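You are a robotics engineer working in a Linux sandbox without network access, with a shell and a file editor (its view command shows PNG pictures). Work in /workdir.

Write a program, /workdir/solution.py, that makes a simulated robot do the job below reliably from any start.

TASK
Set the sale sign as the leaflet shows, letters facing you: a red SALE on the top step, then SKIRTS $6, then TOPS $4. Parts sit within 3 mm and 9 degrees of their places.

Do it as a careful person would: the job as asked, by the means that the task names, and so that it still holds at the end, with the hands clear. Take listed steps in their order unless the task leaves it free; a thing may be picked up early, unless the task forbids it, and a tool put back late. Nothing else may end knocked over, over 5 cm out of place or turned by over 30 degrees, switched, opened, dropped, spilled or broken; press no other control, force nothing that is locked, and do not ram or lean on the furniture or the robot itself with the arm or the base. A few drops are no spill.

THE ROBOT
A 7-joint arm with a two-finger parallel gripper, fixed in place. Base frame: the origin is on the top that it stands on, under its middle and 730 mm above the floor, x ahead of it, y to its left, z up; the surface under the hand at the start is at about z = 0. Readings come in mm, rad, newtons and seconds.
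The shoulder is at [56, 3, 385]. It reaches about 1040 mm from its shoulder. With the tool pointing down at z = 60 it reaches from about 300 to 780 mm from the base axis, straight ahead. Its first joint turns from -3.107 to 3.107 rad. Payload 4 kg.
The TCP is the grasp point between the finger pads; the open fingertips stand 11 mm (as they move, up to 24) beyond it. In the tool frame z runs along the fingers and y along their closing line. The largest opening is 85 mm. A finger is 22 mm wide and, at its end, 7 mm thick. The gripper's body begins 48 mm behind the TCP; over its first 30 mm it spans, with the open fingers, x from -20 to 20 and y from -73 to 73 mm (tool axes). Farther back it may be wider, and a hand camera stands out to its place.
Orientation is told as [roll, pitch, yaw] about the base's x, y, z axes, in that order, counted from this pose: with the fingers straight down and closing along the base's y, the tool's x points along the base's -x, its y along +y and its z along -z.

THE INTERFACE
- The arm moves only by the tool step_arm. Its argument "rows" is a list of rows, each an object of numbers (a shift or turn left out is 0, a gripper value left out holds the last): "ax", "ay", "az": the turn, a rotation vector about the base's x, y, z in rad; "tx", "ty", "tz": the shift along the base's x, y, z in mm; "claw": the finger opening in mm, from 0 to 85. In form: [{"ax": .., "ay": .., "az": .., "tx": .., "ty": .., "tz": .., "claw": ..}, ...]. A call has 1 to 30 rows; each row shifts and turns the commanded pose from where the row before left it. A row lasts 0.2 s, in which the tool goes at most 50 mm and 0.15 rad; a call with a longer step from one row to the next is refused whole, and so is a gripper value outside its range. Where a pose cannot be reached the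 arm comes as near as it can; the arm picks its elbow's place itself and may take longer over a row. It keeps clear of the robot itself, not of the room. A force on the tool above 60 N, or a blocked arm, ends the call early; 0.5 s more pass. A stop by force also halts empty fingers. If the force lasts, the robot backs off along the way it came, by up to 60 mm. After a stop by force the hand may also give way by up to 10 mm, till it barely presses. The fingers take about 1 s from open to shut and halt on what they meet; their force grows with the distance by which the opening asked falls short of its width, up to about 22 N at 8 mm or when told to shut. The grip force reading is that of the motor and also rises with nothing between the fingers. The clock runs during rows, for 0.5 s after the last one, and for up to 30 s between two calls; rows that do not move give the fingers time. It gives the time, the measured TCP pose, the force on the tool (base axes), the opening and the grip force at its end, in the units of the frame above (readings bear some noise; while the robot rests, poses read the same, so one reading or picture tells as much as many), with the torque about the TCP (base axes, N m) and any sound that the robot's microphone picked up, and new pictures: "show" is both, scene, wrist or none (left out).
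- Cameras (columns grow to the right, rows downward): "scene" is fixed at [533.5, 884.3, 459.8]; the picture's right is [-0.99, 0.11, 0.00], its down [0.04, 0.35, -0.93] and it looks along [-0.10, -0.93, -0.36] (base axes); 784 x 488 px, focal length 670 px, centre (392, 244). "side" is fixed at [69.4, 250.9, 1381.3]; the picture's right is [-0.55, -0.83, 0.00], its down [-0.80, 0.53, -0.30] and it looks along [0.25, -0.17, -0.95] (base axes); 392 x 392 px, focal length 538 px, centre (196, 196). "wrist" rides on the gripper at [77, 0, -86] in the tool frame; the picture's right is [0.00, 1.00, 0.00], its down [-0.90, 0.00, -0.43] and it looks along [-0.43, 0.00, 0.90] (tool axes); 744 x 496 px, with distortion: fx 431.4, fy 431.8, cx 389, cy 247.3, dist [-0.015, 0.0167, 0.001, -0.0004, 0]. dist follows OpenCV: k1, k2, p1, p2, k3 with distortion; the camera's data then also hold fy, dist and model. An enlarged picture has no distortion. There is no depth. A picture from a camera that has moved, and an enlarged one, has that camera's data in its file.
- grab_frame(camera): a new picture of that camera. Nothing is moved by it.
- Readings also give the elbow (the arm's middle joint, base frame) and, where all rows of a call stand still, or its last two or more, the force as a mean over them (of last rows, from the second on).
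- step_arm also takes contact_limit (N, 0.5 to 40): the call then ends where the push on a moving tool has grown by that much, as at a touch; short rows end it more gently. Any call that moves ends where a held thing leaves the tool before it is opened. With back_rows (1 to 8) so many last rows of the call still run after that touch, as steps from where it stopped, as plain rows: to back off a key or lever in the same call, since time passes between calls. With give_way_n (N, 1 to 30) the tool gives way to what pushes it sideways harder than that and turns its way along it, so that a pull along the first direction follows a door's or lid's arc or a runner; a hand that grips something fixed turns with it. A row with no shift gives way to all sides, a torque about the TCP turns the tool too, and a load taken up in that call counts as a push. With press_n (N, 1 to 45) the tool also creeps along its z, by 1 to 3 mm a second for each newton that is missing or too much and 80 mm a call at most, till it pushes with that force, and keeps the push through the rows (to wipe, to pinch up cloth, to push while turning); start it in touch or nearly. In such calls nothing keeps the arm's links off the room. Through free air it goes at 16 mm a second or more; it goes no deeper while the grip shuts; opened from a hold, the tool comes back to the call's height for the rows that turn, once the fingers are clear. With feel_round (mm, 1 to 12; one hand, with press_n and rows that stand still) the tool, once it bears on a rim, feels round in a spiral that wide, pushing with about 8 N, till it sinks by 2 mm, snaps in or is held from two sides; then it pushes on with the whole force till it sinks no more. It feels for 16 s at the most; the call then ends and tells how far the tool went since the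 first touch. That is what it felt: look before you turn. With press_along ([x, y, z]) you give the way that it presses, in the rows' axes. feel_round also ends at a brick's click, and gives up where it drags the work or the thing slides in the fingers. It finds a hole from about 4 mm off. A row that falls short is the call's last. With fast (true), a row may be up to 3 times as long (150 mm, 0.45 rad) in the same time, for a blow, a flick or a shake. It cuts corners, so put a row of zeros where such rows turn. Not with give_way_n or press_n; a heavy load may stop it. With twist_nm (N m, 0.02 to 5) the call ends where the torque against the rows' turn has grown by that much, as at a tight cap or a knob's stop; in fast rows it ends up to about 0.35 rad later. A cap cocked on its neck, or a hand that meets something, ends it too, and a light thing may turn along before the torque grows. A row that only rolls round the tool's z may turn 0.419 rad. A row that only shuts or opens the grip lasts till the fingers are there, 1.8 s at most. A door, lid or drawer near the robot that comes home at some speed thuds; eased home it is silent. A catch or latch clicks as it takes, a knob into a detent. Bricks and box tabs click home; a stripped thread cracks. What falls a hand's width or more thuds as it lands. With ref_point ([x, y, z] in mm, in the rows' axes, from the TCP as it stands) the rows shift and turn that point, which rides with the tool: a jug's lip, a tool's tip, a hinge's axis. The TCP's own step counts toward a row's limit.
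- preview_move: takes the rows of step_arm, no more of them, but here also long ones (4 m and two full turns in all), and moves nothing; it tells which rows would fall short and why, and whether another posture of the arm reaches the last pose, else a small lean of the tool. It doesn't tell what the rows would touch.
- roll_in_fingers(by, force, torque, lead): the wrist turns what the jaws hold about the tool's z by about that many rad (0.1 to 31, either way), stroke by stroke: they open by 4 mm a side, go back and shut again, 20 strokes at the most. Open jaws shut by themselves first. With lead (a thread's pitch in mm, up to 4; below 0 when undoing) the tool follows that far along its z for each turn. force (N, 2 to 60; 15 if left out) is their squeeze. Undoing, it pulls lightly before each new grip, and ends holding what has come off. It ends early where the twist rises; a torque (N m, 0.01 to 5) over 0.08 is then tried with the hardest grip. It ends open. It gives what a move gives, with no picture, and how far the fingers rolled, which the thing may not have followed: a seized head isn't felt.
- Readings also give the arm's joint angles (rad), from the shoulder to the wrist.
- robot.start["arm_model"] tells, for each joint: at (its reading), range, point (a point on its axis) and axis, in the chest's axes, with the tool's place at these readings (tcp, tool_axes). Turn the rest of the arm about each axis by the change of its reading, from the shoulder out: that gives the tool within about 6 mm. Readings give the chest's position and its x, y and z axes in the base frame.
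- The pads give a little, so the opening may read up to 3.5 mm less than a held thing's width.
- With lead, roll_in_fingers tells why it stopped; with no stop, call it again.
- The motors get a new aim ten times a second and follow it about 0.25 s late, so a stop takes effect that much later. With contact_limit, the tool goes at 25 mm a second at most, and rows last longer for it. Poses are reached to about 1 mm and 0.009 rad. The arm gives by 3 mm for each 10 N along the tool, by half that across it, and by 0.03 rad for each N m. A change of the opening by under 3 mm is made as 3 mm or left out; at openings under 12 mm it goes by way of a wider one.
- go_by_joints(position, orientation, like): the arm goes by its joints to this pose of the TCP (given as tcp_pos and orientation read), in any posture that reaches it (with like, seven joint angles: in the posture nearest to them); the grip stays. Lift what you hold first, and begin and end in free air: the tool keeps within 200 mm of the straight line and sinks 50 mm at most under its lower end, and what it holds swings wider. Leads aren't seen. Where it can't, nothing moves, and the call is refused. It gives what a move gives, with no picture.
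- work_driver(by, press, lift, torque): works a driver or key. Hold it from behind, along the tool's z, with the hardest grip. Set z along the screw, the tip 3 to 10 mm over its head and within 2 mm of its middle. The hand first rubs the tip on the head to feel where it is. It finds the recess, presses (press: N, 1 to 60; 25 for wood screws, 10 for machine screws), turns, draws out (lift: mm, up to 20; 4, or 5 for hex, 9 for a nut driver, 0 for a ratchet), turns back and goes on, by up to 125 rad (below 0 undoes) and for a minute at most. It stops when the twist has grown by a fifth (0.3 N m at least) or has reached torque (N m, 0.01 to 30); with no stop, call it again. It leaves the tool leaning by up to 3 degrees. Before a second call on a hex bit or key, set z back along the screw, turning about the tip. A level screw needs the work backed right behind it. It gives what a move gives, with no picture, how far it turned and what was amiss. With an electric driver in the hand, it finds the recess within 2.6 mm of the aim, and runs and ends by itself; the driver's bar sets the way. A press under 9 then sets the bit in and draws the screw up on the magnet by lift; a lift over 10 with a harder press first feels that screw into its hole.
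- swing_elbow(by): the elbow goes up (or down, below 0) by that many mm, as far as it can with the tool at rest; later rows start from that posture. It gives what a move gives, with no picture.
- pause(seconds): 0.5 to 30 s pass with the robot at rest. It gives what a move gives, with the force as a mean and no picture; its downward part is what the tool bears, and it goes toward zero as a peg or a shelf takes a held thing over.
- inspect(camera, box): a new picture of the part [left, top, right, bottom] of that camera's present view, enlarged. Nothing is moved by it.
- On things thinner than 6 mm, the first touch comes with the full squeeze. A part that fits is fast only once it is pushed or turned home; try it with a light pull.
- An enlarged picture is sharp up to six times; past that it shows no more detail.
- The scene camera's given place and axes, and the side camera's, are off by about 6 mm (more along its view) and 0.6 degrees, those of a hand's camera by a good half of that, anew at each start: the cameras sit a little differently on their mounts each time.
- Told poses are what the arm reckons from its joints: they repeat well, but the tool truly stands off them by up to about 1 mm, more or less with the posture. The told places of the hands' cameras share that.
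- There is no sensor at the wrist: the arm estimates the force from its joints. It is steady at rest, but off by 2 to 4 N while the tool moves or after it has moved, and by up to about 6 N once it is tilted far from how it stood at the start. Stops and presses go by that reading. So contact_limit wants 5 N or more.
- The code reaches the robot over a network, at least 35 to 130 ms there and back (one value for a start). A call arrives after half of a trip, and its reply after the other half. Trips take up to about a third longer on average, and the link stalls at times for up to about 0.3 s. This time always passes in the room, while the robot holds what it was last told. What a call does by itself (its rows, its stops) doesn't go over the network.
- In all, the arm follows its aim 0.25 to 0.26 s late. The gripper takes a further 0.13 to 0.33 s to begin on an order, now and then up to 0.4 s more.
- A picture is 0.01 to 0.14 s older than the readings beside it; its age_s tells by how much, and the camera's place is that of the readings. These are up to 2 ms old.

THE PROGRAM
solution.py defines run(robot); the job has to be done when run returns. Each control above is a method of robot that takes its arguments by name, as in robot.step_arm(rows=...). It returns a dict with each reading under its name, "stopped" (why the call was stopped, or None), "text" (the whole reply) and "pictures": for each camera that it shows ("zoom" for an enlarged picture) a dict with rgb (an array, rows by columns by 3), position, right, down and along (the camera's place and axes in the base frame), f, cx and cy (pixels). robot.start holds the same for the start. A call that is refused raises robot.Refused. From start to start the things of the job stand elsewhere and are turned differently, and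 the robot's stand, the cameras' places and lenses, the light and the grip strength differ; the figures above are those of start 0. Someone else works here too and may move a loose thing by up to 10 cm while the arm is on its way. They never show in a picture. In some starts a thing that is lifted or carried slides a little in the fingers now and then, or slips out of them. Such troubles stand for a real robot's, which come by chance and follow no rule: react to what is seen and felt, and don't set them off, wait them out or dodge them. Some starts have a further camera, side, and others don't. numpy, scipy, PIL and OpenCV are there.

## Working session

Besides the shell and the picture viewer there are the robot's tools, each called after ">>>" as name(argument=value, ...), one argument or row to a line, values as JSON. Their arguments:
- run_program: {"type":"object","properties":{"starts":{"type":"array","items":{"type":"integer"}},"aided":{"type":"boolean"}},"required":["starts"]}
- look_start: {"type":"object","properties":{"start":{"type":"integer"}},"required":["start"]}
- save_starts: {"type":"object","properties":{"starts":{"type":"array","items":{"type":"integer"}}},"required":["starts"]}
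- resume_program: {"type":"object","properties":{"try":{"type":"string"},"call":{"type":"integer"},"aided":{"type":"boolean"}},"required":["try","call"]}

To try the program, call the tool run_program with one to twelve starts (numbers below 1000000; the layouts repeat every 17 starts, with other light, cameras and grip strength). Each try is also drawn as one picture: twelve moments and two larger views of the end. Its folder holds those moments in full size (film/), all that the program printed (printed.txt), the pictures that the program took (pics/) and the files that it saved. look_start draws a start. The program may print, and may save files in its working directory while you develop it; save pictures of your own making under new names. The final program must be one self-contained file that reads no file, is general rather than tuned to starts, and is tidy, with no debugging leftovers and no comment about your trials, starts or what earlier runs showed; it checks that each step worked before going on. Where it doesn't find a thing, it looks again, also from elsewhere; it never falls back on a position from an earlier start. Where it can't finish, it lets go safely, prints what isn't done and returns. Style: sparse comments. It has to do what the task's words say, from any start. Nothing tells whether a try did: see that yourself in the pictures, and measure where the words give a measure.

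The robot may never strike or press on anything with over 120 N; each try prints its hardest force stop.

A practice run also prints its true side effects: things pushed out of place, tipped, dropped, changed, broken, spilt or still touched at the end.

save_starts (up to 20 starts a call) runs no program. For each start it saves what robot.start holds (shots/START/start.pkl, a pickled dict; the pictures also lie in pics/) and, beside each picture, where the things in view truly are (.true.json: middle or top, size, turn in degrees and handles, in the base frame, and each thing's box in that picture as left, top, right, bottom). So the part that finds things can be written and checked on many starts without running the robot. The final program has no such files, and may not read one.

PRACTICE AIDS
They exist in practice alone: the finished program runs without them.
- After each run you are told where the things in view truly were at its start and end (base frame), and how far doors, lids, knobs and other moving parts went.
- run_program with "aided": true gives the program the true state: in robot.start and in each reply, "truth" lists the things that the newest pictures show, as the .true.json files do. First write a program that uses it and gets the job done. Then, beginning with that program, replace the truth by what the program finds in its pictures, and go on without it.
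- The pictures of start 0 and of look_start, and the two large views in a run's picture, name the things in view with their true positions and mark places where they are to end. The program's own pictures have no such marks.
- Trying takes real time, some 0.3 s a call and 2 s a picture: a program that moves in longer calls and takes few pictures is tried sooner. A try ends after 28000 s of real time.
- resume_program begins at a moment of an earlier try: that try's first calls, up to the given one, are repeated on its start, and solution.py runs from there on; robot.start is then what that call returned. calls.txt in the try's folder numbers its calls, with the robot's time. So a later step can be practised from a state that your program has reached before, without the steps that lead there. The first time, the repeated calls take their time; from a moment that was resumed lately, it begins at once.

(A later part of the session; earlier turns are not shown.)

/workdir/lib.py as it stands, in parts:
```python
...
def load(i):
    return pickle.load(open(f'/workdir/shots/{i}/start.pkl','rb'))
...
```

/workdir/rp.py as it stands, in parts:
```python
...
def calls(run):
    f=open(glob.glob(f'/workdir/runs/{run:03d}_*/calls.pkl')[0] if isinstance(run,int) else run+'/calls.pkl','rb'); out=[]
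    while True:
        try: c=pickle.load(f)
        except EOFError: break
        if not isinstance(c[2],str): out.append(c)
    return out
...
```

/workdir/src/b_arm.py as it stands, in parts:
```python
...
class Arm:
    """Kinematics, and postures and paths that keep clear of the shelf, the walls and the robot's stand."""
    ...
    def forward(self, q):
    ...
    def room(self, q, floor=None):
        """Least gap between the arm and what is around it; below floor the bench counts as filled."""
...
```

```bash
cd /workdir && cat src/g_job.py src/z_debug.py build.sh sm.sh rp.py lib.py dev.py
```

```text
class Setback(Exception):
    """Something that another go may mend."""


class Job:
    def __init__(self, robot):
        self.robot, self.hand = robot, Hand(robot)
        self.block, self.racks = sign_block(), [tile_rack("left rack"), tile_rack("right rack")]
        self.load = self.held = self.style = None
        self.way_out, self.barred = [], set()

    def survey(self):
        """Rough places from the fixed camera. The racks flank the block and give the bench its frame."""
        view = View(self.robot.start["pictures"]["scene"])
        found = self.block.patches(view, (0, 0), 850, 1) + self.racks[0].patches(view, (0, 0), 850, 2)
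        if min(mark for mark, _ in found) < 0.33:
            raise Trouble("block or racks not found")
        found[1:] = sorted(found[1:], key=lambda f: -np.cross(found[0][1][:3, 3], f[1][:3, 3])[2])
        row = found[2][1][:3, 3] - found[1][1][:3, 3]
        for holder, (_, T) in zip([self.block, *self.racks], found):
            holder.pose = pose(T[:3, 3], rz(np.arctan2(row[1], row[0])))
            holder.pose = level(holder.search(view, T[:3, 3], 30, holder is not self.block)[0])
        left, right = (rack.pose[:3, 3] for rack in self.racks)
        self.hand.arm.bench = pose((left + right) / 2, rz(np.arctan2(*(right - left)[1::-1])))

    def calibrate(self):
        view = self.hand.look()
        self.hand.offset, share = camera_offset(view, self.hand.tool, self.hand.opening)
        say("offset", self.hand.offset, share)

    def locate(self, holder, known=True, facing=False, first=0):
        """Finds a holder with the hand camera, from the front if asked; gives the picture and the pose in it."""
        for seed in range(first, first + 5):
            view = self.hand.vantage(holder.corners(), seed, -holder.pose[:3, 1] if facing else None)
            T, share = holder.search(view, holder.pose[:3, 3], 140, known)
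            say("locate", holder.name, inv(holder.pose) @ T, share)
            if share > 0.35:
                holder.pose = level(T)
                if share > 0.55 and view.frames(view.pixels(holder.corners())).mean() > 0.7:
                    return view, T
        raise Trouble(f"the {holder.name} is not found")

    def read_rack(self, rack):
        for attempt in range(6):
            view, T = self.locate(rack, attempt > 0, True, attempt)
            for k in range(12):
                if rack.tiles[k] == UNREAD:
                    tile, mark = read_face(view, T @ rack.seat(k))
                    say("  read", k, tile, mark, rack.shows(view, T, k, True), rack.shows(view, T, k, False))
                    if mark > 0.8:
                        rack.tiles[k] = tile
                    elif rack.shows(view, T, k, False) > 0.3 + rack.shows(view, T, k, True):
                        rack.tiles[k] = None
            if UNREAD not in rack.tiles:
                return
            if all(tile in (None, UNREAD) for tile in rack.tiles):
                rack.pose, rack.tiles = rack.pose @ pose(R=rz(np.pi)), rack.tiles[::-1]

    def track(self, holder, k, view, near=False):
        """The seat of slot k as this picture shows it."""
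        T, share = holder.settle(view, holder.pose, 0 if near else 4, 0.012)
        say("  track", holder.name, inv(holder.pose) @ T, share)
        if share < (0.35 if near else 0.5):
            raise Setback(f"the {holder.name} is not where it was")
        seat = pose((T @ holder.seat(k))[:3, 3], level(T)[:3, :3])
        holder.pose = level(seat @ inv(holder.seat(k)))
        return seat

    def rooms(self, holder, k):
        tools = holder.pose @ holder.seat(k) @ np.array([grasp(*g) for g in GRASPS])
        barred = [(holder.name, k, g) in self.barred for g in GRASPS]
        return np.where(barred, -FAR, approaches(self.hand.arm, tools)[2])

    def choose(self, *rooms):
        """The best grasp that has room at all of the slots, and its cost."""
        lean, side = np.array(GRASPS).T
        room = np.min(rooms, 0)
        cost = 0.3 * np.abs(lean) + 4 * (lean * side < 0) + (side < 0) - np.minimum(room, 18) + FAR * (room < 6)
        return GRASPS[cost.argmin()], cost.min()

    def free_slots(self):
        return [(rack, j) for rack in self.racks for j in range(12) if not rack.tiles[j]]

    def take(self, k):
        """Picks up a tile for slot k with a grasp that reaches it, or else a slot where it can be gripped anew."""
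        there = self.rooms(self.block, k)
        sources = [(rack, j, self.rooms(rack, j)) for rack in self.racks for j in range(12) if rack.tiles[j] == SIGN[k][:2]]
        if not sources:
            raise Trouble("no such tile in the racks")
        moves = [(*self.choose(here, there), rack, j) for rack, j, here in sources]
        if min(move[1] for move in moves) > FAR / 2:
            for between in [self.rooms(*slot) for slot in self.free_slots()]:
                for rack, j, here in sources:
                    g, cost = self.choose(here, between)
                    moves.append((g, cost + self.choose(between, there)[1], rack, j))
        g, cost, rack, j = min(moves, key=lambda move: move[1])
        if cost > FAR / 2:
            raise Trouble("the tile is out of reach")
        say("TAKE", rack.tiles[j], rack.name, j, "for", k, g, cost)
        self.pick(rack, j, g)

    def bring(self, k):
        """Stands the held tile in slot k or, if this grasp does not reach that, in a rack on the way."""
        there, g = self.rooms(self.block, k), GRASPS.index(self.style)
        if there[g] > 0 and self.load == SIGN[k][:2]:
            return self.place(self.block, k)
        slots = [(self.rooms(*slot), slot) for slot in self.free_slots()]
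        slots = [(self.choose(room, there)[1] - min(room[g], 18), slot) for room, slot in slots if room[g] > 0]
        if not slots:
            raise Trouble("no slot in reach for the tile")
        self.place(*min(slots, key=lambda s: s[0])[1])

    def arrive(self, holder, k, g):
        """Goes to the gate over a slot; gives the seat as seen from there."""
        for _ in range(4):
            gate, q, room = (x[0] for x in approaches(self.hand.arm, (holder.pose @ holder.seat(k) @ grasp(*g))[None]))
            if room < 0:
                raise Setback("the slot is out of reach")
            self.hand.travel(q)
            view = self.hand.look()
            if self.load:
                self.gauge(view)
            try:
                seat = self.track(holder, k, view)
            except Setback:
                self.locate(holder)
                continue
            lift = shifted(seat @ grasp(*g), UP * LIFT)
            if not self.hand.reaches([lift, seat @ grasp(*g)]):
                self.barred.add((holder.name, k, g))
                raise Setback("the slot is out of reach")
            self.way_out = [lift, gate]
            return seat
        raise Trouble(f"the {holder.name} does not stay put")

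    def rise(self, **options):
        """Straight up out of the tiles, then back to the gate."""
        if self.way_out:
            (lift, gate), self.way_out = self.way_out, []
            self.hand.glide(shifted(self.hand.aim, UP * max(lift[2, 3] - self.hand.aim[2, 3], 0)), gate, **options)

    def pick(self, holder, k, g):
        hand = self.hand
        tool = self.arrive(holder, k, g) @ grasp(*g)
        hand.glide(shifted(tool, UP * LIFT), shifted(tool, UP * 36), claw=AJAR, show="wrist")
        seat = self.track(holder, k, hand.look(), True)
        tool = seat @ grasp(*g)
        if not hand.glide(shifted(tool, UP * 30), tool, contact_limit=12, show="wrist"):
            raise Setback("the fingers met something")
        hand.look()
        self.held = inv(hand.tool) @ seat
        say("  at grasp", inv(tool) @ hand.tool)
        self.held = pose(self.held[:3, 3] * (1, 0, 1), grasp(*g)[:3, :3].T)
        hand.grip(0)
        say("  grip", hand.opening, hand.reply["gripper_force"])
        if not 4 < hand.opening < 11:
            hand.grip(AJAR)
            raise Setback("the fingers missed the tile")
        self.load, self.style, holder.tiles[k] = holder.tiles[k], g, None
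        hand.glide(shifted(hand.aim, UP * 14), step=7)
        self.rise(show="wrist")
        self.gauge(hand.look())

    def gauge(self, view):
        """Where the held tile truly is; it then hides a part of the view."""
        if self.hand.opening < 4:
            self.load = None
            raise Trouble("the tile slipped out")
        T = self.hand.tool @ self.held
        edges = held_edges(view, T)
        F, good = fit(view, edges, T, (1.5, 0.5, 0.4, 0.002, 0.015, 0.002), (6, 4, 2))
        say("  gauge", inv(T) @ F, good[:9].astype(int), good.mean(), self.hand.opening)
        view.hand.append((F, *TILE_BOX))
        return F

    def place(self, holder, k):
        hand = self.hand
        seat = self.arrive(holder, k, self.style)
        say("PLACE", self.load, holder.name, k)
        tool = seat @ grasp(*self.style)
        tool = shifted(tool, seat[:3, 3] - (tool @ self.held)[:3, 3])
        hand.glide(shifted(tool, UP * LIFT), shifted(tool, UP * 16), show="wrist")
        trim = np.zeros(3)
        for dither in (0, 0, 0, 0.8, -0.8, 1.6, -1.6, 0, 2.4, -2.4):
            view = hand.look()
            tile = self.gauge(view)
            seat = self.track(holder, k, view, True)
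            goal = pose(hand.tool[:3, 3] + seat[:3, 3] - tile[:3, 3] + dither * seat[:3, 0], tool[:3, :3])
            say("  tile", inv(seat) @ tile)
            if hand.aim[2, 3] < goal[2, 3] + 14:
                hand.glide(shifted(hand.aim, UP * (goal[2, 3] + 16 - hand.aim[2, 3])))
            free = hand.glide(shifted(goal, trim + UP * 14), shifted(goal, trim + UP * 0.8), step=2.5, contact_limit=7,
                              show="wrist")
            short = hand.tool[:3, 3] - goal[:3, 3]
            say("  insert", free, seat[:3, :3].T @ short, hand.reply["wrist_force"])
            if short[2] < 5:
                break
            trim = 0.5 * (trim - short * (1, 1, 0))
        else:
            raise Setback("the tile does not go in")
        self.gauge(hand.look())
        hand.grip(AJAR)
        holder.tiles[k], self.load = self.load, None
        self.rise(show="wrist")
        view = hand.look()
        T, share = holder.settle(view, holder.pose, 0, 0)
        say("  check", share, holder.shows(view, T, k, True), holder.shows(view, T, k, False))

    def fill(self, k):
        for _ in range(12):
            if self.block.tiles[k] == SIGN[k][:2]:
                return
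            try:
                self.bring(k) if self.load else self.take(k)
            except Setback as setback:
                say("SETBACK", setback)
                self.rise()
        raise Trouble("too many setbacks")

    def proofread(self):
        view, T = self.locate(self.block, True, True)
        for k in range(len(SIGN)):
            say("  proof", SIGN[k][:2], *read_face(view, T @ self.block.seat(k)))

    def work(self):
        self.survey()
        self.calibrate()
        self.hand.grip(AJAR)
        for rack in self.racks:
            self.read_rack(rack)
        self.locate(self.block, False)
        for k in range(len(SIGN)):
            self.fill(k)
        self.proofread()


def run(robot):
    try:
        Job(watch(robot)).work()
    except (Trouble, Setback) as trouble:
        print("not done:", trouble)


import pickle, time
np.set_printoptions(precision=2, suppress=True, linewidth=200)
LAYOUT=[['wC','y$','wR','wS','wK','y5','wN','y6','wI','wS','wT',None],['wO','rS','y4','wT','y$','rA','rL','wS','y3','rE','wP',None]]
LOG = {"n": 0, "t": 0, "f": None}


def say(*a):
    out = []
    for x in a:
        if isinstance(x, np.ndarray) and x.shape == (4, 4):
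            out.append("[%.2f %.2f %.2f | %.1f %.1f %.1f]" % (*x[:3, 3], *np.degrees(rotvec(x[:3, :3]))))
        elif isinstance(x, (float, np.floating)):
            out.append("%.2f" % x)
        else:
            out.append(str(x))
    if LOG["f"] is None:
        LOG["f"] = open("log.txt", "w")
    LOG["f"].write("%d %.0fs %s\n" % (LOG["n"], LOG["t"], " ".join(out))); LOG["f"].flush()


class watch:
    def __init__(self, robot):
        self.r, self.start, self.Refused = robot, robot.start, robot.Refused
        self.f = open("calls.pkl", "wb")
        pickle.dump(("start", {}, robot.start), self.f)

    def __getattr__(self, name):
        def call(**k):
            try:
                r = getattr(self.r, name)(**k)
            except self.Refused as e:
                say("REFUSED", name, e); pickle.dump((name, k, str(e)), self.f); raise
            LOG["n"] += 1; LOG["t"] = r.get("time", LOG["t"])
            q = dict(r); q["pictures"] = {c: dict(p, rgb=cv2.imencode(".png", p["rgb"])[1]) for c, p in (r.get("pictures") or {}).items()}
            pickle.dump((name, k, q), self.f); self.f.flush()
            if r.get("stopped"): say("STOP", name, r["stopped"], r.get("wrist_force"))
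            if name == "preview_move" and "every row is in reach" not in r["text"].lower(): say("PREVIEW", r["text"])
            if "sound" in r["text"].lower() or "heard" in r["text"].lower(): say("TEXT", r["text"][-300:].replace("\n", " | "))
            if "elbow" in r and r["elbow"][2] > 590: say("elbow", r["elbow"][2])
            return r
        return call
cd /workdir; cat src/[a-h]_*.py src/z_debug.py > solution.py; python -c "import solution"
for d in "$@"; do for f in runs/${d}_*/log.txt; do echo "== $f  inserts $(grep -c insert $f) places $(grep -c PLACE $f)"; grep -E "SETBACK|STOP go|STOP.*blocked|STOP.*above|REFUSED|PREVIEW|TEXT|locate|NOTE" $f | cut -c1-190 | head -${N:-14}; tail -1 $f | cut -c1-150; done; done
from dev import *
def calls(run):
    f=open(glob.glob(f'/workdir/runs/{run:03d}_*/calls.pkl')[0] if isinstance(run,int) else run+'/calls.pkl','rb'); out=[]
    while True:
        try: c=pickle.load(f)
        except EOFError: break
        if not isinstance(c[2],str): out.append(c)
    return out
def pic(c,cam='wrist'):
    p=dict(c[2]['pictures'][cam])
    if p['rgb'].ndim<3: p['rgb']=cv2.imdecode(p['rgb'],-1)
    return p
import json,glob,pickle,numpy as np,cv2
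def load(i):
    return pickle.load(open(f'/workdir/shots/{i}/start.pkl','rb'))
def truth(i):
    th={}
    for f in sorted(glob.glob(f'/workdir/shots/{i}/pics/*.true.json')):
        for t in json.load(open(f))['things']:
            th[(t['name'],tuple(t['centre']))]=t
    return list(th.values())
def proj(c,P):
    P=np.asarray(P,float); d=P-np.asarray(c['position'])
    z=d@np.asarray(c['along']); x=d@np.asarray(c['right'])/z; y=d@np.asarray(c['down'])/z
    if c.get('dist') is not None:
        k1,k2,p1,p2,k3=c['dist']; r=x*x+y*y; g=1+k1*r+k2*r*r+k3*r**3
        x,y=x*g+2*p1*x*y+p2*(r+2*x*x), y*g+p1*(r+2*y*y)+2*p2*x*y
    return np.stack([c['f']*x+c['cx'],c.get('fy',c['f'])*y+c['cy']],-1)
def ray(c,uv):
    uv=np.asarray(uv,float)
    x=(uv[...,0]-c['cx'])/c['f']; y=(uv[...,1]-c['cy'])/c.get('fy',c['f'])
    return x[...,None]*np.asarray(c['right'])+y[...,None]*np.asarray(c['down'])+np.asarray(c['along'])
def onz(c,uv,z):
    r=ray(c,uv); p=np.asarray(c['position']); return p+r*((z-p[2])/r[...,2])[...,None]
def Rz(a): return np.array([[np.cos(a),-np.sin(a),0],[np.sin(a),np.cos(a),0],[0,0,1]])
def rect(c,o,yaw,z,xr,yr,s):
    xs=np.arange(xr[0],xr[1],1/s); ys=np.arange(yr[1],yr[0],-1/s)
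    X,Y=np.meshgrid(xs,ys); P=np.stack([X,Y,0*X+z],-1)@Rz(yaw).T+np.array([o[0],o[1],0])
    uv=proj(c,P).astype(np.float32)
    return cv2.remap(c['rgb'],uv[...,0],uv[...,1],cv2.INTER_CUBIC)
def save(n,im): cv2.imwrite(f'/workdir/v/{n}.png',im[:,:,::-1] if im.ndim==3 else im)
def tframe(i):
    T=truth(i); P=np.array([t['centre'] for t in T[1:]])
    ym=np.mean([t['yaw'] for t in T[1:]]); yaw=np.radians(-90 if ym>-110 else -135)
    Q=P@Rz(yaw); m=Q[:,0].mean(); o=(Q[Q[:,0]<m].mean(0)+Q[Q[:,0]>m].mean(0))/2
    o=np.array([np.round((o[0]+4)/50)*50-4,np.round((o[1]-35)/50)*50+35,0])
    return Rz(yaw)@o,yaw
GRID=[(1,1,0),(1,1,1),(1,2,1),(1,1,2),(0,1,2),(0,0,1),(0,0,2),(0,2,0),(1,3,0),(0,3,0),(1,0,1),(0,3,1),(0,2,2),(1,0,0),(1,2,2)]
LAYOUT=[['wC','y$','wR','wS','wK','y5','wN','y6','wI','wS','wT',None],['wO','rS','y4','wT','y$','rA','rL','wS','y3','rE','wP',None]]
def P4(p,yaw):
    T=np.eye(4); T[:3,:3]=Rz(yaw); T[:2,3]=p[:2]; return T
def true_poses(T):
    out=[P4(T[0]['centre'],np.radians(T[0]['yaw']))]
    for r in (0,1):
        A=np.array([[43*(g[1]-1.5),58*(g[2]-1)] for g in GRID if g[0]==r]); B=np.array([t['centre'][:2] for t,g in zip(T[1:],GRID) if g[0]==r])
        a=A-A.mean(0); b=B-B.mean(0); yaw=np.arctan2((a[:,0]*b[:,1]-a[:,1]*b[:,0]).sum(),(a*b).sum())
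        out.append(P4(B.mean(0)-Rz(yaw)[:2,:2]@A.mean(0),yaw))
    return out
def tp(i): return true_poses(json.load(open(f'/workdir/shots/{i}/pics/000_scene.true.json'))['things'])
import glob,os
from lib import *
for f in sorted(glob.glob('/workdir/src/[a-h]_*.py')): exec(compile(open(f).read(),f,'exec'))
np.set_printoptions(precision=2,suppress=True,linewidth=200)
def toolof(r): return pose(r['tcp_pos'],Rotation.from_euler('xyz',r['orientation']).as_matrix()@DOWNWARD)
def draw(view,edges,ok=None,s=2,g=.7,im=None):
    if im is None: im=np.ascontiguousarray((255*(np.clip(cv2.resize(view.rgb,None,fx=s,fy=s,interpolation=cv2.INTER_CUBIC),0,255)/255)**g).astype(np.uint8))
    a,b,n=across(view,edges)
    for k in range(len(a)):
        cv2.line(im,tuple(((a[k]+.5)*s*16-8).clip(-1e6,1e6).astype(int).tolist()),tuple(((b[k]+.5)*s*16-8).clip(-1e6,1e6).astype(int).tolist()),(0,255,0) if ok is None or ok[k] else (255,0,255),1,cv2.LINE_AA,4)
    return im
MOUNT=pose((77,0,-86.3),Rotation.from_matrix(np.array([(0,1,0),(-.9028,0,-.43),(-.43,0,.9028)]).T).as_matrix())
def wview(p,w,off=None):
    v=View(p); T=v.pose@inv(MOUNT)
    if off is None: off=camera_offset(v,T,w)[0]
    return View(p,T[:3,:3]@off,hand_boxes(T,w)),T,off
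```

```bash
cd /workdir && cat runs/010_start0/log.txt | cut -c1-330; echo; cat runs/010_start1/log.txt | cut -c1-330 | grep -v "  read" ; ls runs/010_start0 runs/010_start0/film
```

```text
0 0s offset [-4.6   0.77  5.41] 0.91
1 5s elbow 688.90
2 9s elbow 746.80
3 13s elbow 788.10
4 17s elbow 806.00
5 21s elbow 806.00
6 27s elbow 805.90
7 30s elbow 729.80
9 34s locate left rack [-23.55 -7.26 0.09 | -0.0 0.1 1.2] 0.85
9 34s   read 0 ('white', 'C') 0.96 1.00 0.25
9 34s   read 1 ('yellow', '$') 0.95 1.00 0.42
9 34s   read 2 ('white', 'R') 0.97 1.00 0.17
9 34s   read 3 ('white', 'S') 0.98 1.00 0.25
9 34s   read 4 ('white', 'K') 0.91 1.00 0.42
9 34s   read 5 ('yellow', '5') 0.85 1.00 0.67
9 34s   read 6 ('white', 'N') 0.92 1.00 0.50
9 34s   read 7 ('yellow', '6') 0.88 1.00 0.50
9 34s   read 8 ('white', 'I') 0.84 1.00 0.33
9 34s   read 9 ('white', 'S') 0.89 1.00 0.42
9 34s   read 10 ('white', 'T') 0.85 1.00 0.33
9 34s   read 11 ('white', 'L') 0.20 0.00 1.00
13 46s locate right rack [-27.37 0.62 0.43 | 0.3 -0.0 0.9] 0.79
13 46s REFUSED go_by_joints it found no way there; nothing moved
14 50s REFUSED go_by_joints it found no way there; nothing moved
15 52s REFUSED go_by_joints it found no way there; nothing moved
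16 53s REFUSED go_by_joints it found no way there; nothing moved

0 0s offset [-0.34 -1.45  6.27] 0.86
1 5s elbow 780.00
3 9s locate left rack [2.63 -1.69 -0.28 | -0.0 0.1 0.2] 0.47
5 11s locate left rack [-0.17 -0.27 -0.02 | -0.1 0.2 0.0] 0.42
7 15s locate left rack [0.94 -0.73 -1.54 | -0.2 0.0 -0.1] 0.57
9 20s locate left rack [-0.65 0.95 -0.33 | -0.2 0.1 0.1] 0.51
11 24s locate left rack [0.49 -1.13 -1.66 | -0.3 0.0 -0.1] 0.64
13 25s locate left rack [0.38 0.11 -1.74 | -0.3 0.0 0.0] 0.65
15 27s locate left rack [0.01 -0.11 -1.52 | -0.3 0.0 -0.0] 0.63
17 30s locate left rack [-1.12 1.42 -1.26 | -0.3 0.2 0.1] 0.66
19 32s locate left rack [0.07 -0.95 -1.13 | -0.2 0.2 -0.0] 0.57
20 38s REFUSED go_by_joints it found no way there; nothing moved
21 41s REFUSED go_by_joints it found no way there; nothing moved
22 43s REFUSED go_by_joints it found no way there; nothing moved
23 45s REFUSED go_by_joints it found no way there; nothing moved
runs/010_start0:
calls.pkl
calls.txt
film
film.png
log.txt
pics
printed.txt
solution.py

runs/010_start0/film:
00_0s.png
01_9s.png
02_9s.png
03_17s.png
04_27s.png
05_27s.png
06_34s.png
07_34s.png
08_42s.png
09_50s.png
10_50s.png
11_53s.png
```

```bash
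cd /workdir && cat > t20.py <<'E'
from rp import *
import sys
f=open(sys.argv[1]+'/calls.pkl','rb'); C=[]
while True:
    try: C.append(pickle.load(f))
    except EOFError: break
arm=Arm(C[0][2]); q=None
for n,k,r in C:
    if n=='go_by_joints':
        print(n,'from',np.array(q),'->',np.array(k['like']),np.array(k['position']), r if isinstance(r,str) else ('got',np.array(r['joint angles']),r['time']))
        if isinstance(r,str):
            L=np.linspace(q,k['like'],9); T,P,_=arm.forward(L); print('   room',arm.room(L)); print('   tcp',T[:,:3,3].round().tolist()); print('   elbow',P[:,3].round().tolist()); print('   wrist',P[:,5].round().tolist())
    if not isinstance(r,str) and 'joint angles' in r: q=r['joint angles']
print(arm.limits.T)
E
python t20.py runs/010_start0; python t20.py runs/010_start1 | tail -32
```

```text
go_by_joints from [-2.17 -0.75 -1.47  2.09 -0.79  1.26 -2.1 ] -> [-2.23 -0.5  -1.95  2.17 -0.53  1.11 -0.96] [294.59  52.55 246.45] ('got', array([-2.2 , -0.52, -1.9 ,  2.18, -0.55,  1.12, -0.93]), 9.0)
go_by_joints from [-2.2  -0.52 -1.9   2.18 -0.55  1.12 -0.93] -> [-2.28 -0.25 -2.42  2.26 -0.26  0.95  0.18] [246.51  96.59 250.93] ('got', array([-2.17, -0.28, -2.29,  2.26, -0.3 ,  0.97,  0.23]), 13.2)
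go_by_joints from [-2.17 -0.28 -2.29  2.26 -0.3   0.97  0.23] -> [-2.34  0.   -2.9   2.35  0.    0.79  1.32] [233.64 138.34 275.23] ('got', array([-2.  , -0.01, -2.57,  2.34, -0.  ,  0.8 ,  1.31]), 17.1)
go_by_joints from [-2.   -0.01 -2.57  2.34 -0.    0.8   1.31] -> [-0.72 -0.   -1.29  2.34 -0.    0.79  1.31] [235.63 122.64 276.6 ] ('got', array([-1.36, -0.01, -1.89,  2.34, -0.01,  0.8 ,  1.35]), 21.4)
go_by_joints from [-1.36 -0.01 -1.89  2.34 -0.01  0.8   1.35] -> [0.56 0.   0.   2.35 0.   0.79 1.32] [248.37 120.26 275.26] ('got', array([ 0.09,  0.02, -0.48,  2.34,  0.01,  0.79,  1.29]), 27.0)
go_by_joints from [ 0.09  0.02 -0.48  2.34  0.01  0.79  1.29] -> [ 0.85  0.61  0.61  2.01 -0.53  1.1   1.31] [294.73 171.94 198.71] ('got', array([ 0.81,  0.6 ,  0.55,  2.01, -0.5 ,  1.09,  1.27]), 30.4)
go_by_joints from [ 0.81  0.6   0.55  2.01 -0.5   1.09  1.27] -> [ 1.62  1.21  1.7   1.69 -1.07  1.41  1.32] [433.23 317.03 246.89] ('got', array([ 1.62,  1.15,  1.63,  1.69, -1.01,  1.34,  1.28]), 33.9)
go_by_joints from [ 1.62  1.15  1.63  1.69 -1.01  1.34  1.28] -> [ 0.47  1.17  1.65  1.94 -0.93  1.46  0.37] [ 375.91 -165.91  214.86] ('got', array([ 0.46,  1.19,  1.67,  1.94, -0.94,  1.49,  0.39]), 38.4)
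go_by_joints from [ 0.46  1.19  1.67  1.94 -0.94  1.49  0.39] -> [-0.69  1.18  1.67  2.19 -0.84  1.58 -0.53] [  70.99 -230.71  200.49] ('got', array([-0.68,  1.16,  1.65,  2.19, -0.84,  1.55, -0.56]), 42.1)
go_by_joints from [-0.68  1.16  1.65  2.19 -0.84  1.55 -0.56] -> [-1.84  1.2   1.69  2.43 -0.76  1.7  -1.44] [ -24.8  -125.24  203.29] ('got', array([-1.84,  1.17,  1.67,  2.44, -0.76,  1.68, -1.46]), 45.9)
go_by_joints from [-1.84  1.17  1.67  2.44 -0.76  1.68 -1.46] -> [-1.67  1.19  2.08  2.46 -0.57  1.84 -0.65] [  -7.29 -136.46  252.59] it found no way there; nothing moved
   room [30.91 28.33 26.57 25.56 25.26 25.57 26.44 27.78 29.55]
   tcp [[-25.0, -126.0, 203.0], [-23.0, -126.0, 210.0], [-22.0, -127.0, 216.0], [-20.0, -127.0, 223.0], [-18.0, -129.0, 229.0], [-16.0, -130.0, 235.0], [-13.0, -132.0, 241.0], [-10.0, -134.0, 247.0], [-7.0, -136.0, 253.0]]
   elbow [[-56.0, -373.0, 542.0], [-48.0, -376.0, 541.0], [-41.0, -378.0, 541.0], [-33.0, -380.0, 540.0], [-25.0, -382.0, 540.0], [-17.0, -384.0, 539.0], [-9.0, -386.0, 538.0], [-1.0, -388.0, 538.0], [7.0, -389.0, 537.0]]
   wrist [[-192.0, -101.0, 462.0], [-187.0, -103.0, 471.0], [-182.0, -104.0, 480.0], [-177.0, -106.0, 489.0], [-171.0, -107.0, 497.0], [-164.0, -109.0, 506.0], [-158.0, -110.0, 514.0], [-150.0, -111.0, 522.0], [-143.0, -113.0, 530.0]]
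go_by_joints from [-1.84  1.17  1.67  2.44 -0.76  1.68 -1.46] -> [-1.64  1.21  2.4   2.36 -0.71  1.8  -0.65] [-119.76 -118.57  289.59] ('got', array([-1.59,  1.16,  2.36,  2.36, -0.72,  1.75, -0.71]), 49.7)
go_by_joints from [-1.59  1.16  2.36  2.36 -0.72  1.75 -0.71] -> [-1.5   1.2   2.49  2.49 -0.38  2.    0.15] [  25.33 -163.3   290.36] it found no way there; nothing moved
   room [89.65 82.61 76.01 69.81 64.01 58.63 53.73 49.38 45.68]
   tcp [[-120.0, -119.0, 290.0], [-101.0, -123.0, 288.0], [-82.0, -128.0, 287.0], [-63.0, -133.0, 286.0], [-45.0, -139.0, 286.0], [-27.0, -145.0, 287.0], [-9.0, -151.0, 287.0], [8.0, -157.0, 289.0], [25.0, -163.0, 290.0]]
   elbow [[34.0, -388.0, 548.0], [39.0, -389.0, 546.0], [44.0, -390.0, 544.0], [49.0, -391.0, 543.0], [53.0, -391.0, 541.0], [58.0, -392.0, 539.0], [63.0, -393.0, 537.0], [68.0, -394.0, 535.0], [72.0, -394.0, 533.0]]
   wrist [[-119.0, -118.0, 599.0], [-113.0, -118.0, 597.0], [-107.0, -118.0, 595.0], [-101.0, -118.0, 593.0], [-94.0, -118.0, 591.0], [-88.0, -118.0, 589.0], [-82.0, -118.0, 586.0], [-76.0, -118.0, 584.0], [-70.0, -118.0, 581.0]]
go_by_joints from [-1.59  1.16  2.36  2.36 -0.72  1.75 -0.71] -> [-1.62  1.19  2.38  2.35 -0.72  1.79 -0.28] [-121.3  -121.51  292.22] ('got', array([-1.57,  1.14,  2.34,  2.35, -0.72,  1.74, -0.34]), 51.8)
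go_by_joints from [-1.57  1.14  2.34  2.35 -0.72  1.74 -0.34] -> [-1.5   1.2   2.49  2.49 -0.38  2.    0.15] [  25.33 -163.3   290.36] it found no way there; nothing moved
   room [102.01  90.12  79.66  70.84  63.86  58.9   56.05  51.58  45.68]
   tcp [[-121.0, -122.0, 293.0], [-102.0, -125.0, 291.0], [-82.0, -129.0, 289.0], [-63.0, -134.0, 288.0], [-45.0, -139.0, 288.0], [-27.0, -144.0, 288.0], [-9.0, -150.0, 288.0], [9.0, -156.0, 289.0], [25.0, -163.0, 290.0]]
   elbow [[44.0, -385.0, 555.0], [47.0, -386.0, 553.0], [51.0, -388.0, 550.0], [54.0, -389.0, 547.0], [58.0, -390.0, 544.0], [61.0, -391.0, 542.0], [65.0, -392.0, 539.0], [69.0, -393.0, 536.0], [72.0, -394.0, 533.0]]
   wrist [[-121.0, -122.0, 602.0], [-115.0, -121.0, 600.0], [-108.0, -121.0, 598.0], [-102.0, -120.0, 595.0], [-96.0, -120.0, 593.0], [-89.0, -119.0, 590.0], [-83.0, -119.0, 587.0], [-76.0, -118.0, 584.0], [-70.0, -118.0, 581.0]]
go_by_joints from [-1.57  1.14  2.34  2.35 -0.72  1.74 -0.34] -> [-1.51  1.16  2.5   2.44 -0.6   1.74 -0.1 ] [ -78.56 -113.32  289.65] ('got', array([-1.46,  1.12,  2.46,  2.44, -0.61,  1.69, -0.16]), 53.2)
go_by_joints from [-1.46  1.12  2.46  2.44 -0.61  1.69 -0.16] -> [-1.5   1.2   2.49  2.49 -0.38  2.    0.15] [  25.33 -163.3   290.36] it found no way there; nothing moved
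   room [60.97 55.88 52.   49.44 48.25 48.44 49.96 47.85 45.68]
   tcp [[-78.0, -113.0, 289.0], [-64.0, -118.0, 287.0], [-50.0, -124.0, 286.0], [-37.0, -129.0, 286.0], [-24.0, -136.0, 285.0], [-11.0, -142.0, 286.0], [2.0, -149.0, 287.0], [14.0, -156.0, 288.0], [25.0, -163.0, 290.0]]
   elbow [[84.0, -380.0, 564.0], [83.0, -382.0, 560.0], [81.0, -384.0, 557.0], [80.0, -386.0, 553.0], [78.0, -388.0, 549.0], [77.0, -389.0, 545.0], [75.0, -391.0, 541.0], [74.0, -393.0, 537.0], [72.0, -394.0, 533.0]]
   wrist [[-78.0, -113.0, 599.0], [-77.0, -114.0, 597.0], [-76.0, -115.0, 594.0], [-75.0, -115.0, 592.0], [-74.0, -116.0, 590.0], [-73.0, -116.0, 588.0], [-72.0, -117.0, 586.0], [-71.0, -118.0, 583.0], [-70.0, -118.0, 581.0]]
[[-3.05 -2.2  -3.05  0.03 -3.05 -2.04 -3.05]
 [ 3.05  2.2   3.05  2.53  3.05  2.04  3.05]]
go_by_joints from [ 1.04  1.07  0.84  0.8  -0.43  1.51  2.99] -> [ 1.08  1.21  1.25  1.07 -0.73  1.41  2.05] [599.27 270.21 208.33] ('got', array([ 1.07,  1.17,  1.16,  1.06, -0.65,  1.38,  2.01]), 19.5)
go_by_joints from [ 1.07  1.17  1.16  1.06 -0.65  1.38  2.01] -> [ 1.07  1.09  0.95  0.8  -0.52  1.53  3.03] [561.71 385.84 255.56] ('got', array([ 1.05,  1.07,  0.84,  0.81, -0.42,  1.51,  2.99]), 23.6)
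go_by_joints from [ 1.05  1.07  0.84  0.81 -0.42  1.51  2.99] -> [ 1.08  1.09  0.96  0.81 -0.53  1.53  3.03] [560.58 386.34 255.56] ('got', array([ 1.06,  1.07,  0.87,  0.81, -0.45,  1.51,  3.  ]), 24.9)
go_by_joints from [ 1.06  1.07  0.87  0.81 -0.45  1.51  3.  ] -> [ 0.99  1.1   0.79  0.6  -0.45  1.68  2.99] [551.59 411.7  277.3 ] ('got', array([ 0.98,  1.09,  0.76,  0.59, -0.43,  1.68,  2.98]), 26.7)
go_by_joints from [ 0.98  1.09  0.76  0.59 -0.43  1.68  2.98] -> [ 1.34  1.21  1.67  1.41 -1.12  1.38  2.48] [568.26 308.96 275.6 ] ('got', array([ 1.35,  1.15,  1.58,  1.42, -1.04,  1.31,  2.45]), 30.0)
go_by_joints from [ 1.35  1.15  1.58  1.42 -1.04  1.31  2.45] -> [ 1.29  1.21  1.58  1.33 -1.14  1.33  2.71] [595.   331.29 260.67] ('got', array([ 1.28,  1.15,  1.48,  1.33, -1.05,  1.25,  2.67]), 32.0)
go_by_joints from [ 1.28  1.15  1.48  1.33 -1.05  1.25  2.67] -> [-0.21  1.27  1.75  2.11 -1.22  1.57  1.08] [ 233.88 -323.42  187.79] ('got', array([-0.2 ,  1.2 ,  1.69,  2.11, -1.2 ,  1.48,  1.05]), 38.1)
go_by_joints from [-0.2   1.2   1.69  2.11 -1.2   1.48  1.05] -> [-1.31  1.21  2.67  2.48 -0.45  1.97 -0.52] [   5.52 -171.07  296.05] it found no way there; nothing moved
   room [170.88 174.71 177.62 165.73 128.8   99.13  81.11  59.04  25.15]
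   tcp [[234.0, -324.0, 188.0], [161.0, -321.0, 212.0], [100.0, -301.0, 234.0], [55.0, -273.0, 253.0], [25.0, -241.0, 268.0], [9.0, -211.0, 280.0], [4.0, -188.0, 288.0], [4.0, -175.0, 293.0], [6.0, -171.0, 296.0]]
   elbow [[444.0, -91.0, 530.0], [428.0, -144.0, 530.0], [404.0, -194.0, 530.0], [374.0, -241.0, 530.0], [337.0, -282.0, 530.0], [295.0, -318.0, 530.0], [248.0, -348.0, 531.0], [198.0, -370.0, 531.0], [145.0, -386.0, 531.0]]
   wrist [[234.0, -323.0, 497.0], [171.0, -325.0, 521.0], [113.0, -313.0, 543.0], [65.0, -290.0, 562.0], [27.0, -260.0, 577.0], [0.0, -225.0, 589.0], [-16.0, -190.0, 597.0], [-22.0, -157.0, 601.0], [-20.0, -128.0, 601.0]]
go_by_joints from [-0.2   1.2   1.69  2.11 -1.2   1.48  1.05] -> [-0.62  1.2   2.    2.27 -1.02  1.64  0.27] [  63.81 -293.54  235.95] ('got', array([-0.62,  1.21,  2.  ,  2.27, -1.02,  1.64,  0.28]), 41.1)
go_by_joints from [-0.62  1.21  2.    2.27 -1.02  1.64  0.28] -> [-1.31  1.21  2.67  2.48 -0.45  1.97 -0.52] [   5.52 -171.07  296.05] it found no way there; nothing moved
   room [176.92 154.05 132.8  114.06  98.82  86.95  66.39  47.82  25.15]
   tcp [[64.0, -293.0, 236.0], [39.0, -272.0, 249.0], [21.0, -249.0, 260.0], [9.0, -228.0, 269.0], [2.0, -209.0, 277.0], [0.0, -193.0, 284.0], [1.0, -181.0, 289.0], [3.0, -174.0, 293.0], [6.0, -171.0, 296.0]]
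   elbow [[374.0, -242.0, 528.0], [351.0, -268.0, 528.0], [327.0, -293.0, 529.0], [300.0, -315.0, 529.0], [272.0, -334.0, 529.0], [242.0, -351.0, 530.0], [211.0, -366.0, 530.0], [178.0, -377.0, 531.0], [145.0, -386.0, 531.0]]
   wrist [[64.0, -293.0, 546.0], [38.0, -275.0, 558.0], [17.0, -254.0, 569.0], [1.0, -232.0, 579.0], [-11.0, -210.0, 587.0], [-19.0, -187.0, 593.0], [-22.0, -166.0, 597.0], [-23.0, -146.0, 600.0], [-20.0, -128.0, 601.0]]
go_by_joints from [-0.62  1.21  2.    2.27 -1.02  1.64  0.28] -> [-1.13  1.22  2.45  2.38 -0.67  1.83 -0.12] [ -30.43 -184.64  290.78] ('got', array([-1.08,  1.18,  2.41,  2.38, -0.68,  1.77, -0.18]), 43.3)
go_by_joints from [-1.08  1.18  2.41  2.38 -0.68  1.77 -0.18] -> [-1.31  1.21  2.67  2.48 -0.45  1.97 -0.52] [   5.52 -171.07  296.05] it found no way there; nothing moved
   room [87.7  83.15 79.   69.83 61.43 53.93 43.45 33.51 25.15]
   tcp [[-30.0, -185.0, 291.0], [-26.0, -180.0, 292.0], [-21.0, -175.0, 293.0], [-17.0, -172.0, 294.0], [-12.0, -170.0, 294.0], [-7.0, -169.0, 295.0], [-3.0, -169.0, 295.0], [2.0, -169.0, 296.0], [6.0, -171.0, 296.0]]
   elbow [[229.0, -353.0, 541.0], [219.0, -358.0, 540.0], [209.0, -363.0, 539.0], [199.0, -367.0, 538.0], [188.0, -372.0, 536.0], [178.0, -376.0, 535.0], [167.0, -379.0, 534.0], [156.0, -383.0, 532.0], [145.0, -386.0, 531.0]]
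   wrist [[-30.0, -184.0, 600.0], [-30.0, -176.0, 601.0], [-30.0, -168.0, 602.0], [-29.0, -160.0, 603.0], [-28.0, -153.0, 603.0], [-26.0, -146.0, 603.0], [-25.0, -140.0, 603.0], [-22.0, -134.0, 602.0], [-20.0, -128.0, 601.0]]
go_by_joints from [-1.08  1.18  2.41  2.38 -0.68  1.77 -0.18] -> [-1.13  1.18  2.47  2.41 -0.63  1.77 -0.35] [ -30.63 -168.7   290.54] ('got', array([-1.11,  1.16,  2.45,  2.41, -0.64,  1.75, -0.38]), 44.7)
go_by_joints from [-1.11  1.16  2.45  2.41 -0.64  1.75 -0.38] -> [-1.31  1.21  2.67  2.48 -0.45  1.97 -0.52] [   5.52 -171.07  296.05] it found no way there; nothing moved
   room [76.35 69.61 63.32 57.53 51.51 43.56 36.41 30.22 25.15]
   tcp [[-30.0, -169.0, 291.0], [-25.0, -167.0, 292.0], [-20.0, -165.0, 293.0], [-15.0, -164.0, 293.0], [-11.0, -164.0, 294.0], [-6.0, -165.0, 294.0], [-2.0, -166.0, 295.0], [2.0, -168.0, 295.0], [6.0, -171.0, 296.0]]
   elbow [[218.0, -355.0, 549.0], [209.0, -359.0, 546.0], [200.0, -364.0, 544.0], [191.0, -368.0, 542.0], [182.0, -372.0, 540.0], [173.0, -376.0, 538.0], [164.0, -379.0, 536.0], [155.0, -383.0, 533.0], [145.0, -386.0, 531.0]]
   wrist [[-30.0, -168.0, 601.0], [-30.0, -162.0, 601.0], [-29.0, -157.0, 602.0], [-28.0, -151.0, 602.0], [-27.0, -146.0, 602.0], [-26.0, -141.0, 602.0], [-24.0, -136.0, 602.0], [-22.0, -132.0, 602.0], [-20.0, -128.0, 601.0]]
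[[-3.05 -2.2  -3.05  0.03 -3.05 -2.04 -3.05]
 [ 3.05  2.2   3.05  2.53  3.05  2.04  3.05]]
```

```bash
cd /workdir && grep -E "read|locate" runs/010_start1/log.txt | cut -c1-120 | head -40; tail -12 runs/010_start2/log.txt | cut -c1-200; cat runs/010_start2/printed.txt | tail -20 | cut -c1-400
```

```text
3 9s locate left rack [2.63 -1.69 -0.28 | -0.0 0.1 0.2] 0.47
5 11s locate left rack [-0.17 -0.27 -0.02 | -0.1 0.2 0.0] 0.42
7 15s locate left rack [0.94 -0.73 -1.54 | -0.2 0.0 -0.1] 0.57
7 15s   read 0 ('white', 'C') 0.96 0.67 0.33
7 15s   read 1 ('yellow', '$') 0.96 1.00 0.33
7 15s   read 2 ('white', 'R') 0.96 0.67 0.08
7 15s   read 3 ('white', 'S') 0.96 0.67 0.33
7 15s   read 4 ('white', 'K') 0.88 0.67 0.33
7 15s   read 5 ('yellow', '5') 0.79 1.00 0.58
7 15s   read 6 ('white', 'N') 0.89 0.67 0.33
7 15s   read 7 ('yellow', '6') 0.84 1.00 0.58
7 15s   read 8 ('white', 'I') 0.79 0.67 0.33
7 15s   read 9 ('white', 'S') 0.85 0.67 0.42
7 15s   read 10 ('white', 'T') 0.82 0.67 0.50
7 15s   read 11 ('white', 'L') 0.20 0.00 1.00
9 20s locate left rack [-0.65 0.95 -0.33 | -0.2 0.1 0.1] 0.51
11 24s locate left rack [0.49 -1.13 -1.66 | -0.3 0.0 -0.1] 0.64
11 24s   read 5 ('yellow', '5') 0.79 1.00 0.75
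11 24s   read 8 ('white', 'I') 0.79 0.67 0.33
13 25s locate left rack [0.38 0.11 -1.74 | -0.3 0.0 0.0] 0.65
13 25s   read 5 ('yellow', '5') 0.79 1.00 0.50
13 25s   read 8 ('white', 'I') 0.78 0.67 0.33
15 27s locate left rack [0.01 -0.11 -1.52 | -0.3 0.0 -0.0] 0.63
15 27s   read 5 ('yellow', '5') 0.79 1.00 0.50
15 27s   read 8 ('white', 'I') 0.79 0.67 0.25
17 30s locate left rack [-1.12 1.42 -1.26 | -0.3 0.2 0.1] 0.66
17 30s   read 5 ('yellow', '5') 0.77 1.00 0.67
17 30s   read 8 ('white', 'I') 0.77 0.67 0.33
19 32s locate left rack [0.07 -0.95 -1.13 | -0.2 0.2 -0.0] 0.57
19 32s   read 5 ('yellow', '5') 0.78 1.00 0.58
19 32s   read 8 ('white', 'I') 0.78 0.67 0.25
101 160s   gauge [0.26 -0.07 -0.01 | -0.0 -0.1 -0.0] [0 0 0 1 1 1 1 1 1] 0.77 8.10
101 160s   track block [0.16 -0.01 -0.39 | 0.2 0.0 -0.0] 0.80
101 160s   tile [-0.72 -0.34 9.06 | -0.1 -0.3 -0.2]
103 164s   insert True [0.7  0.3  0.79] [0.6, 0.0, 1.9]
103 164s   gauge [0.09 -0.08 0.00 | -0.0 0.1 -0.0] [0 0 0 1 1 1 1 1 1] 0.72 8.10
105 166s   check 0.82 1.00 0.50
105 166s TAKE ('white', 'I') left rack 8 for 6 (0, 1) -18.00
107 170s   track left rack [-0.46 0.21 -1.49 | 0.1 0.1 -0.0] 0.98
109 171s   track left rack [0.35 -0.50 -0.92 | -0.1 0.1 0.1] 0.89
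110 173s   at grasp [0.43 -0.07 0.39 | 0.0 0.1 0.2]
111 175s   grip 8.10 35.20
113 178s STOP step_arm stopped in row 4: the held thing left the tool; the commanded pose is now the measured one [-0.3, 0.1, -0.5]
not done: the tile slipped out
```

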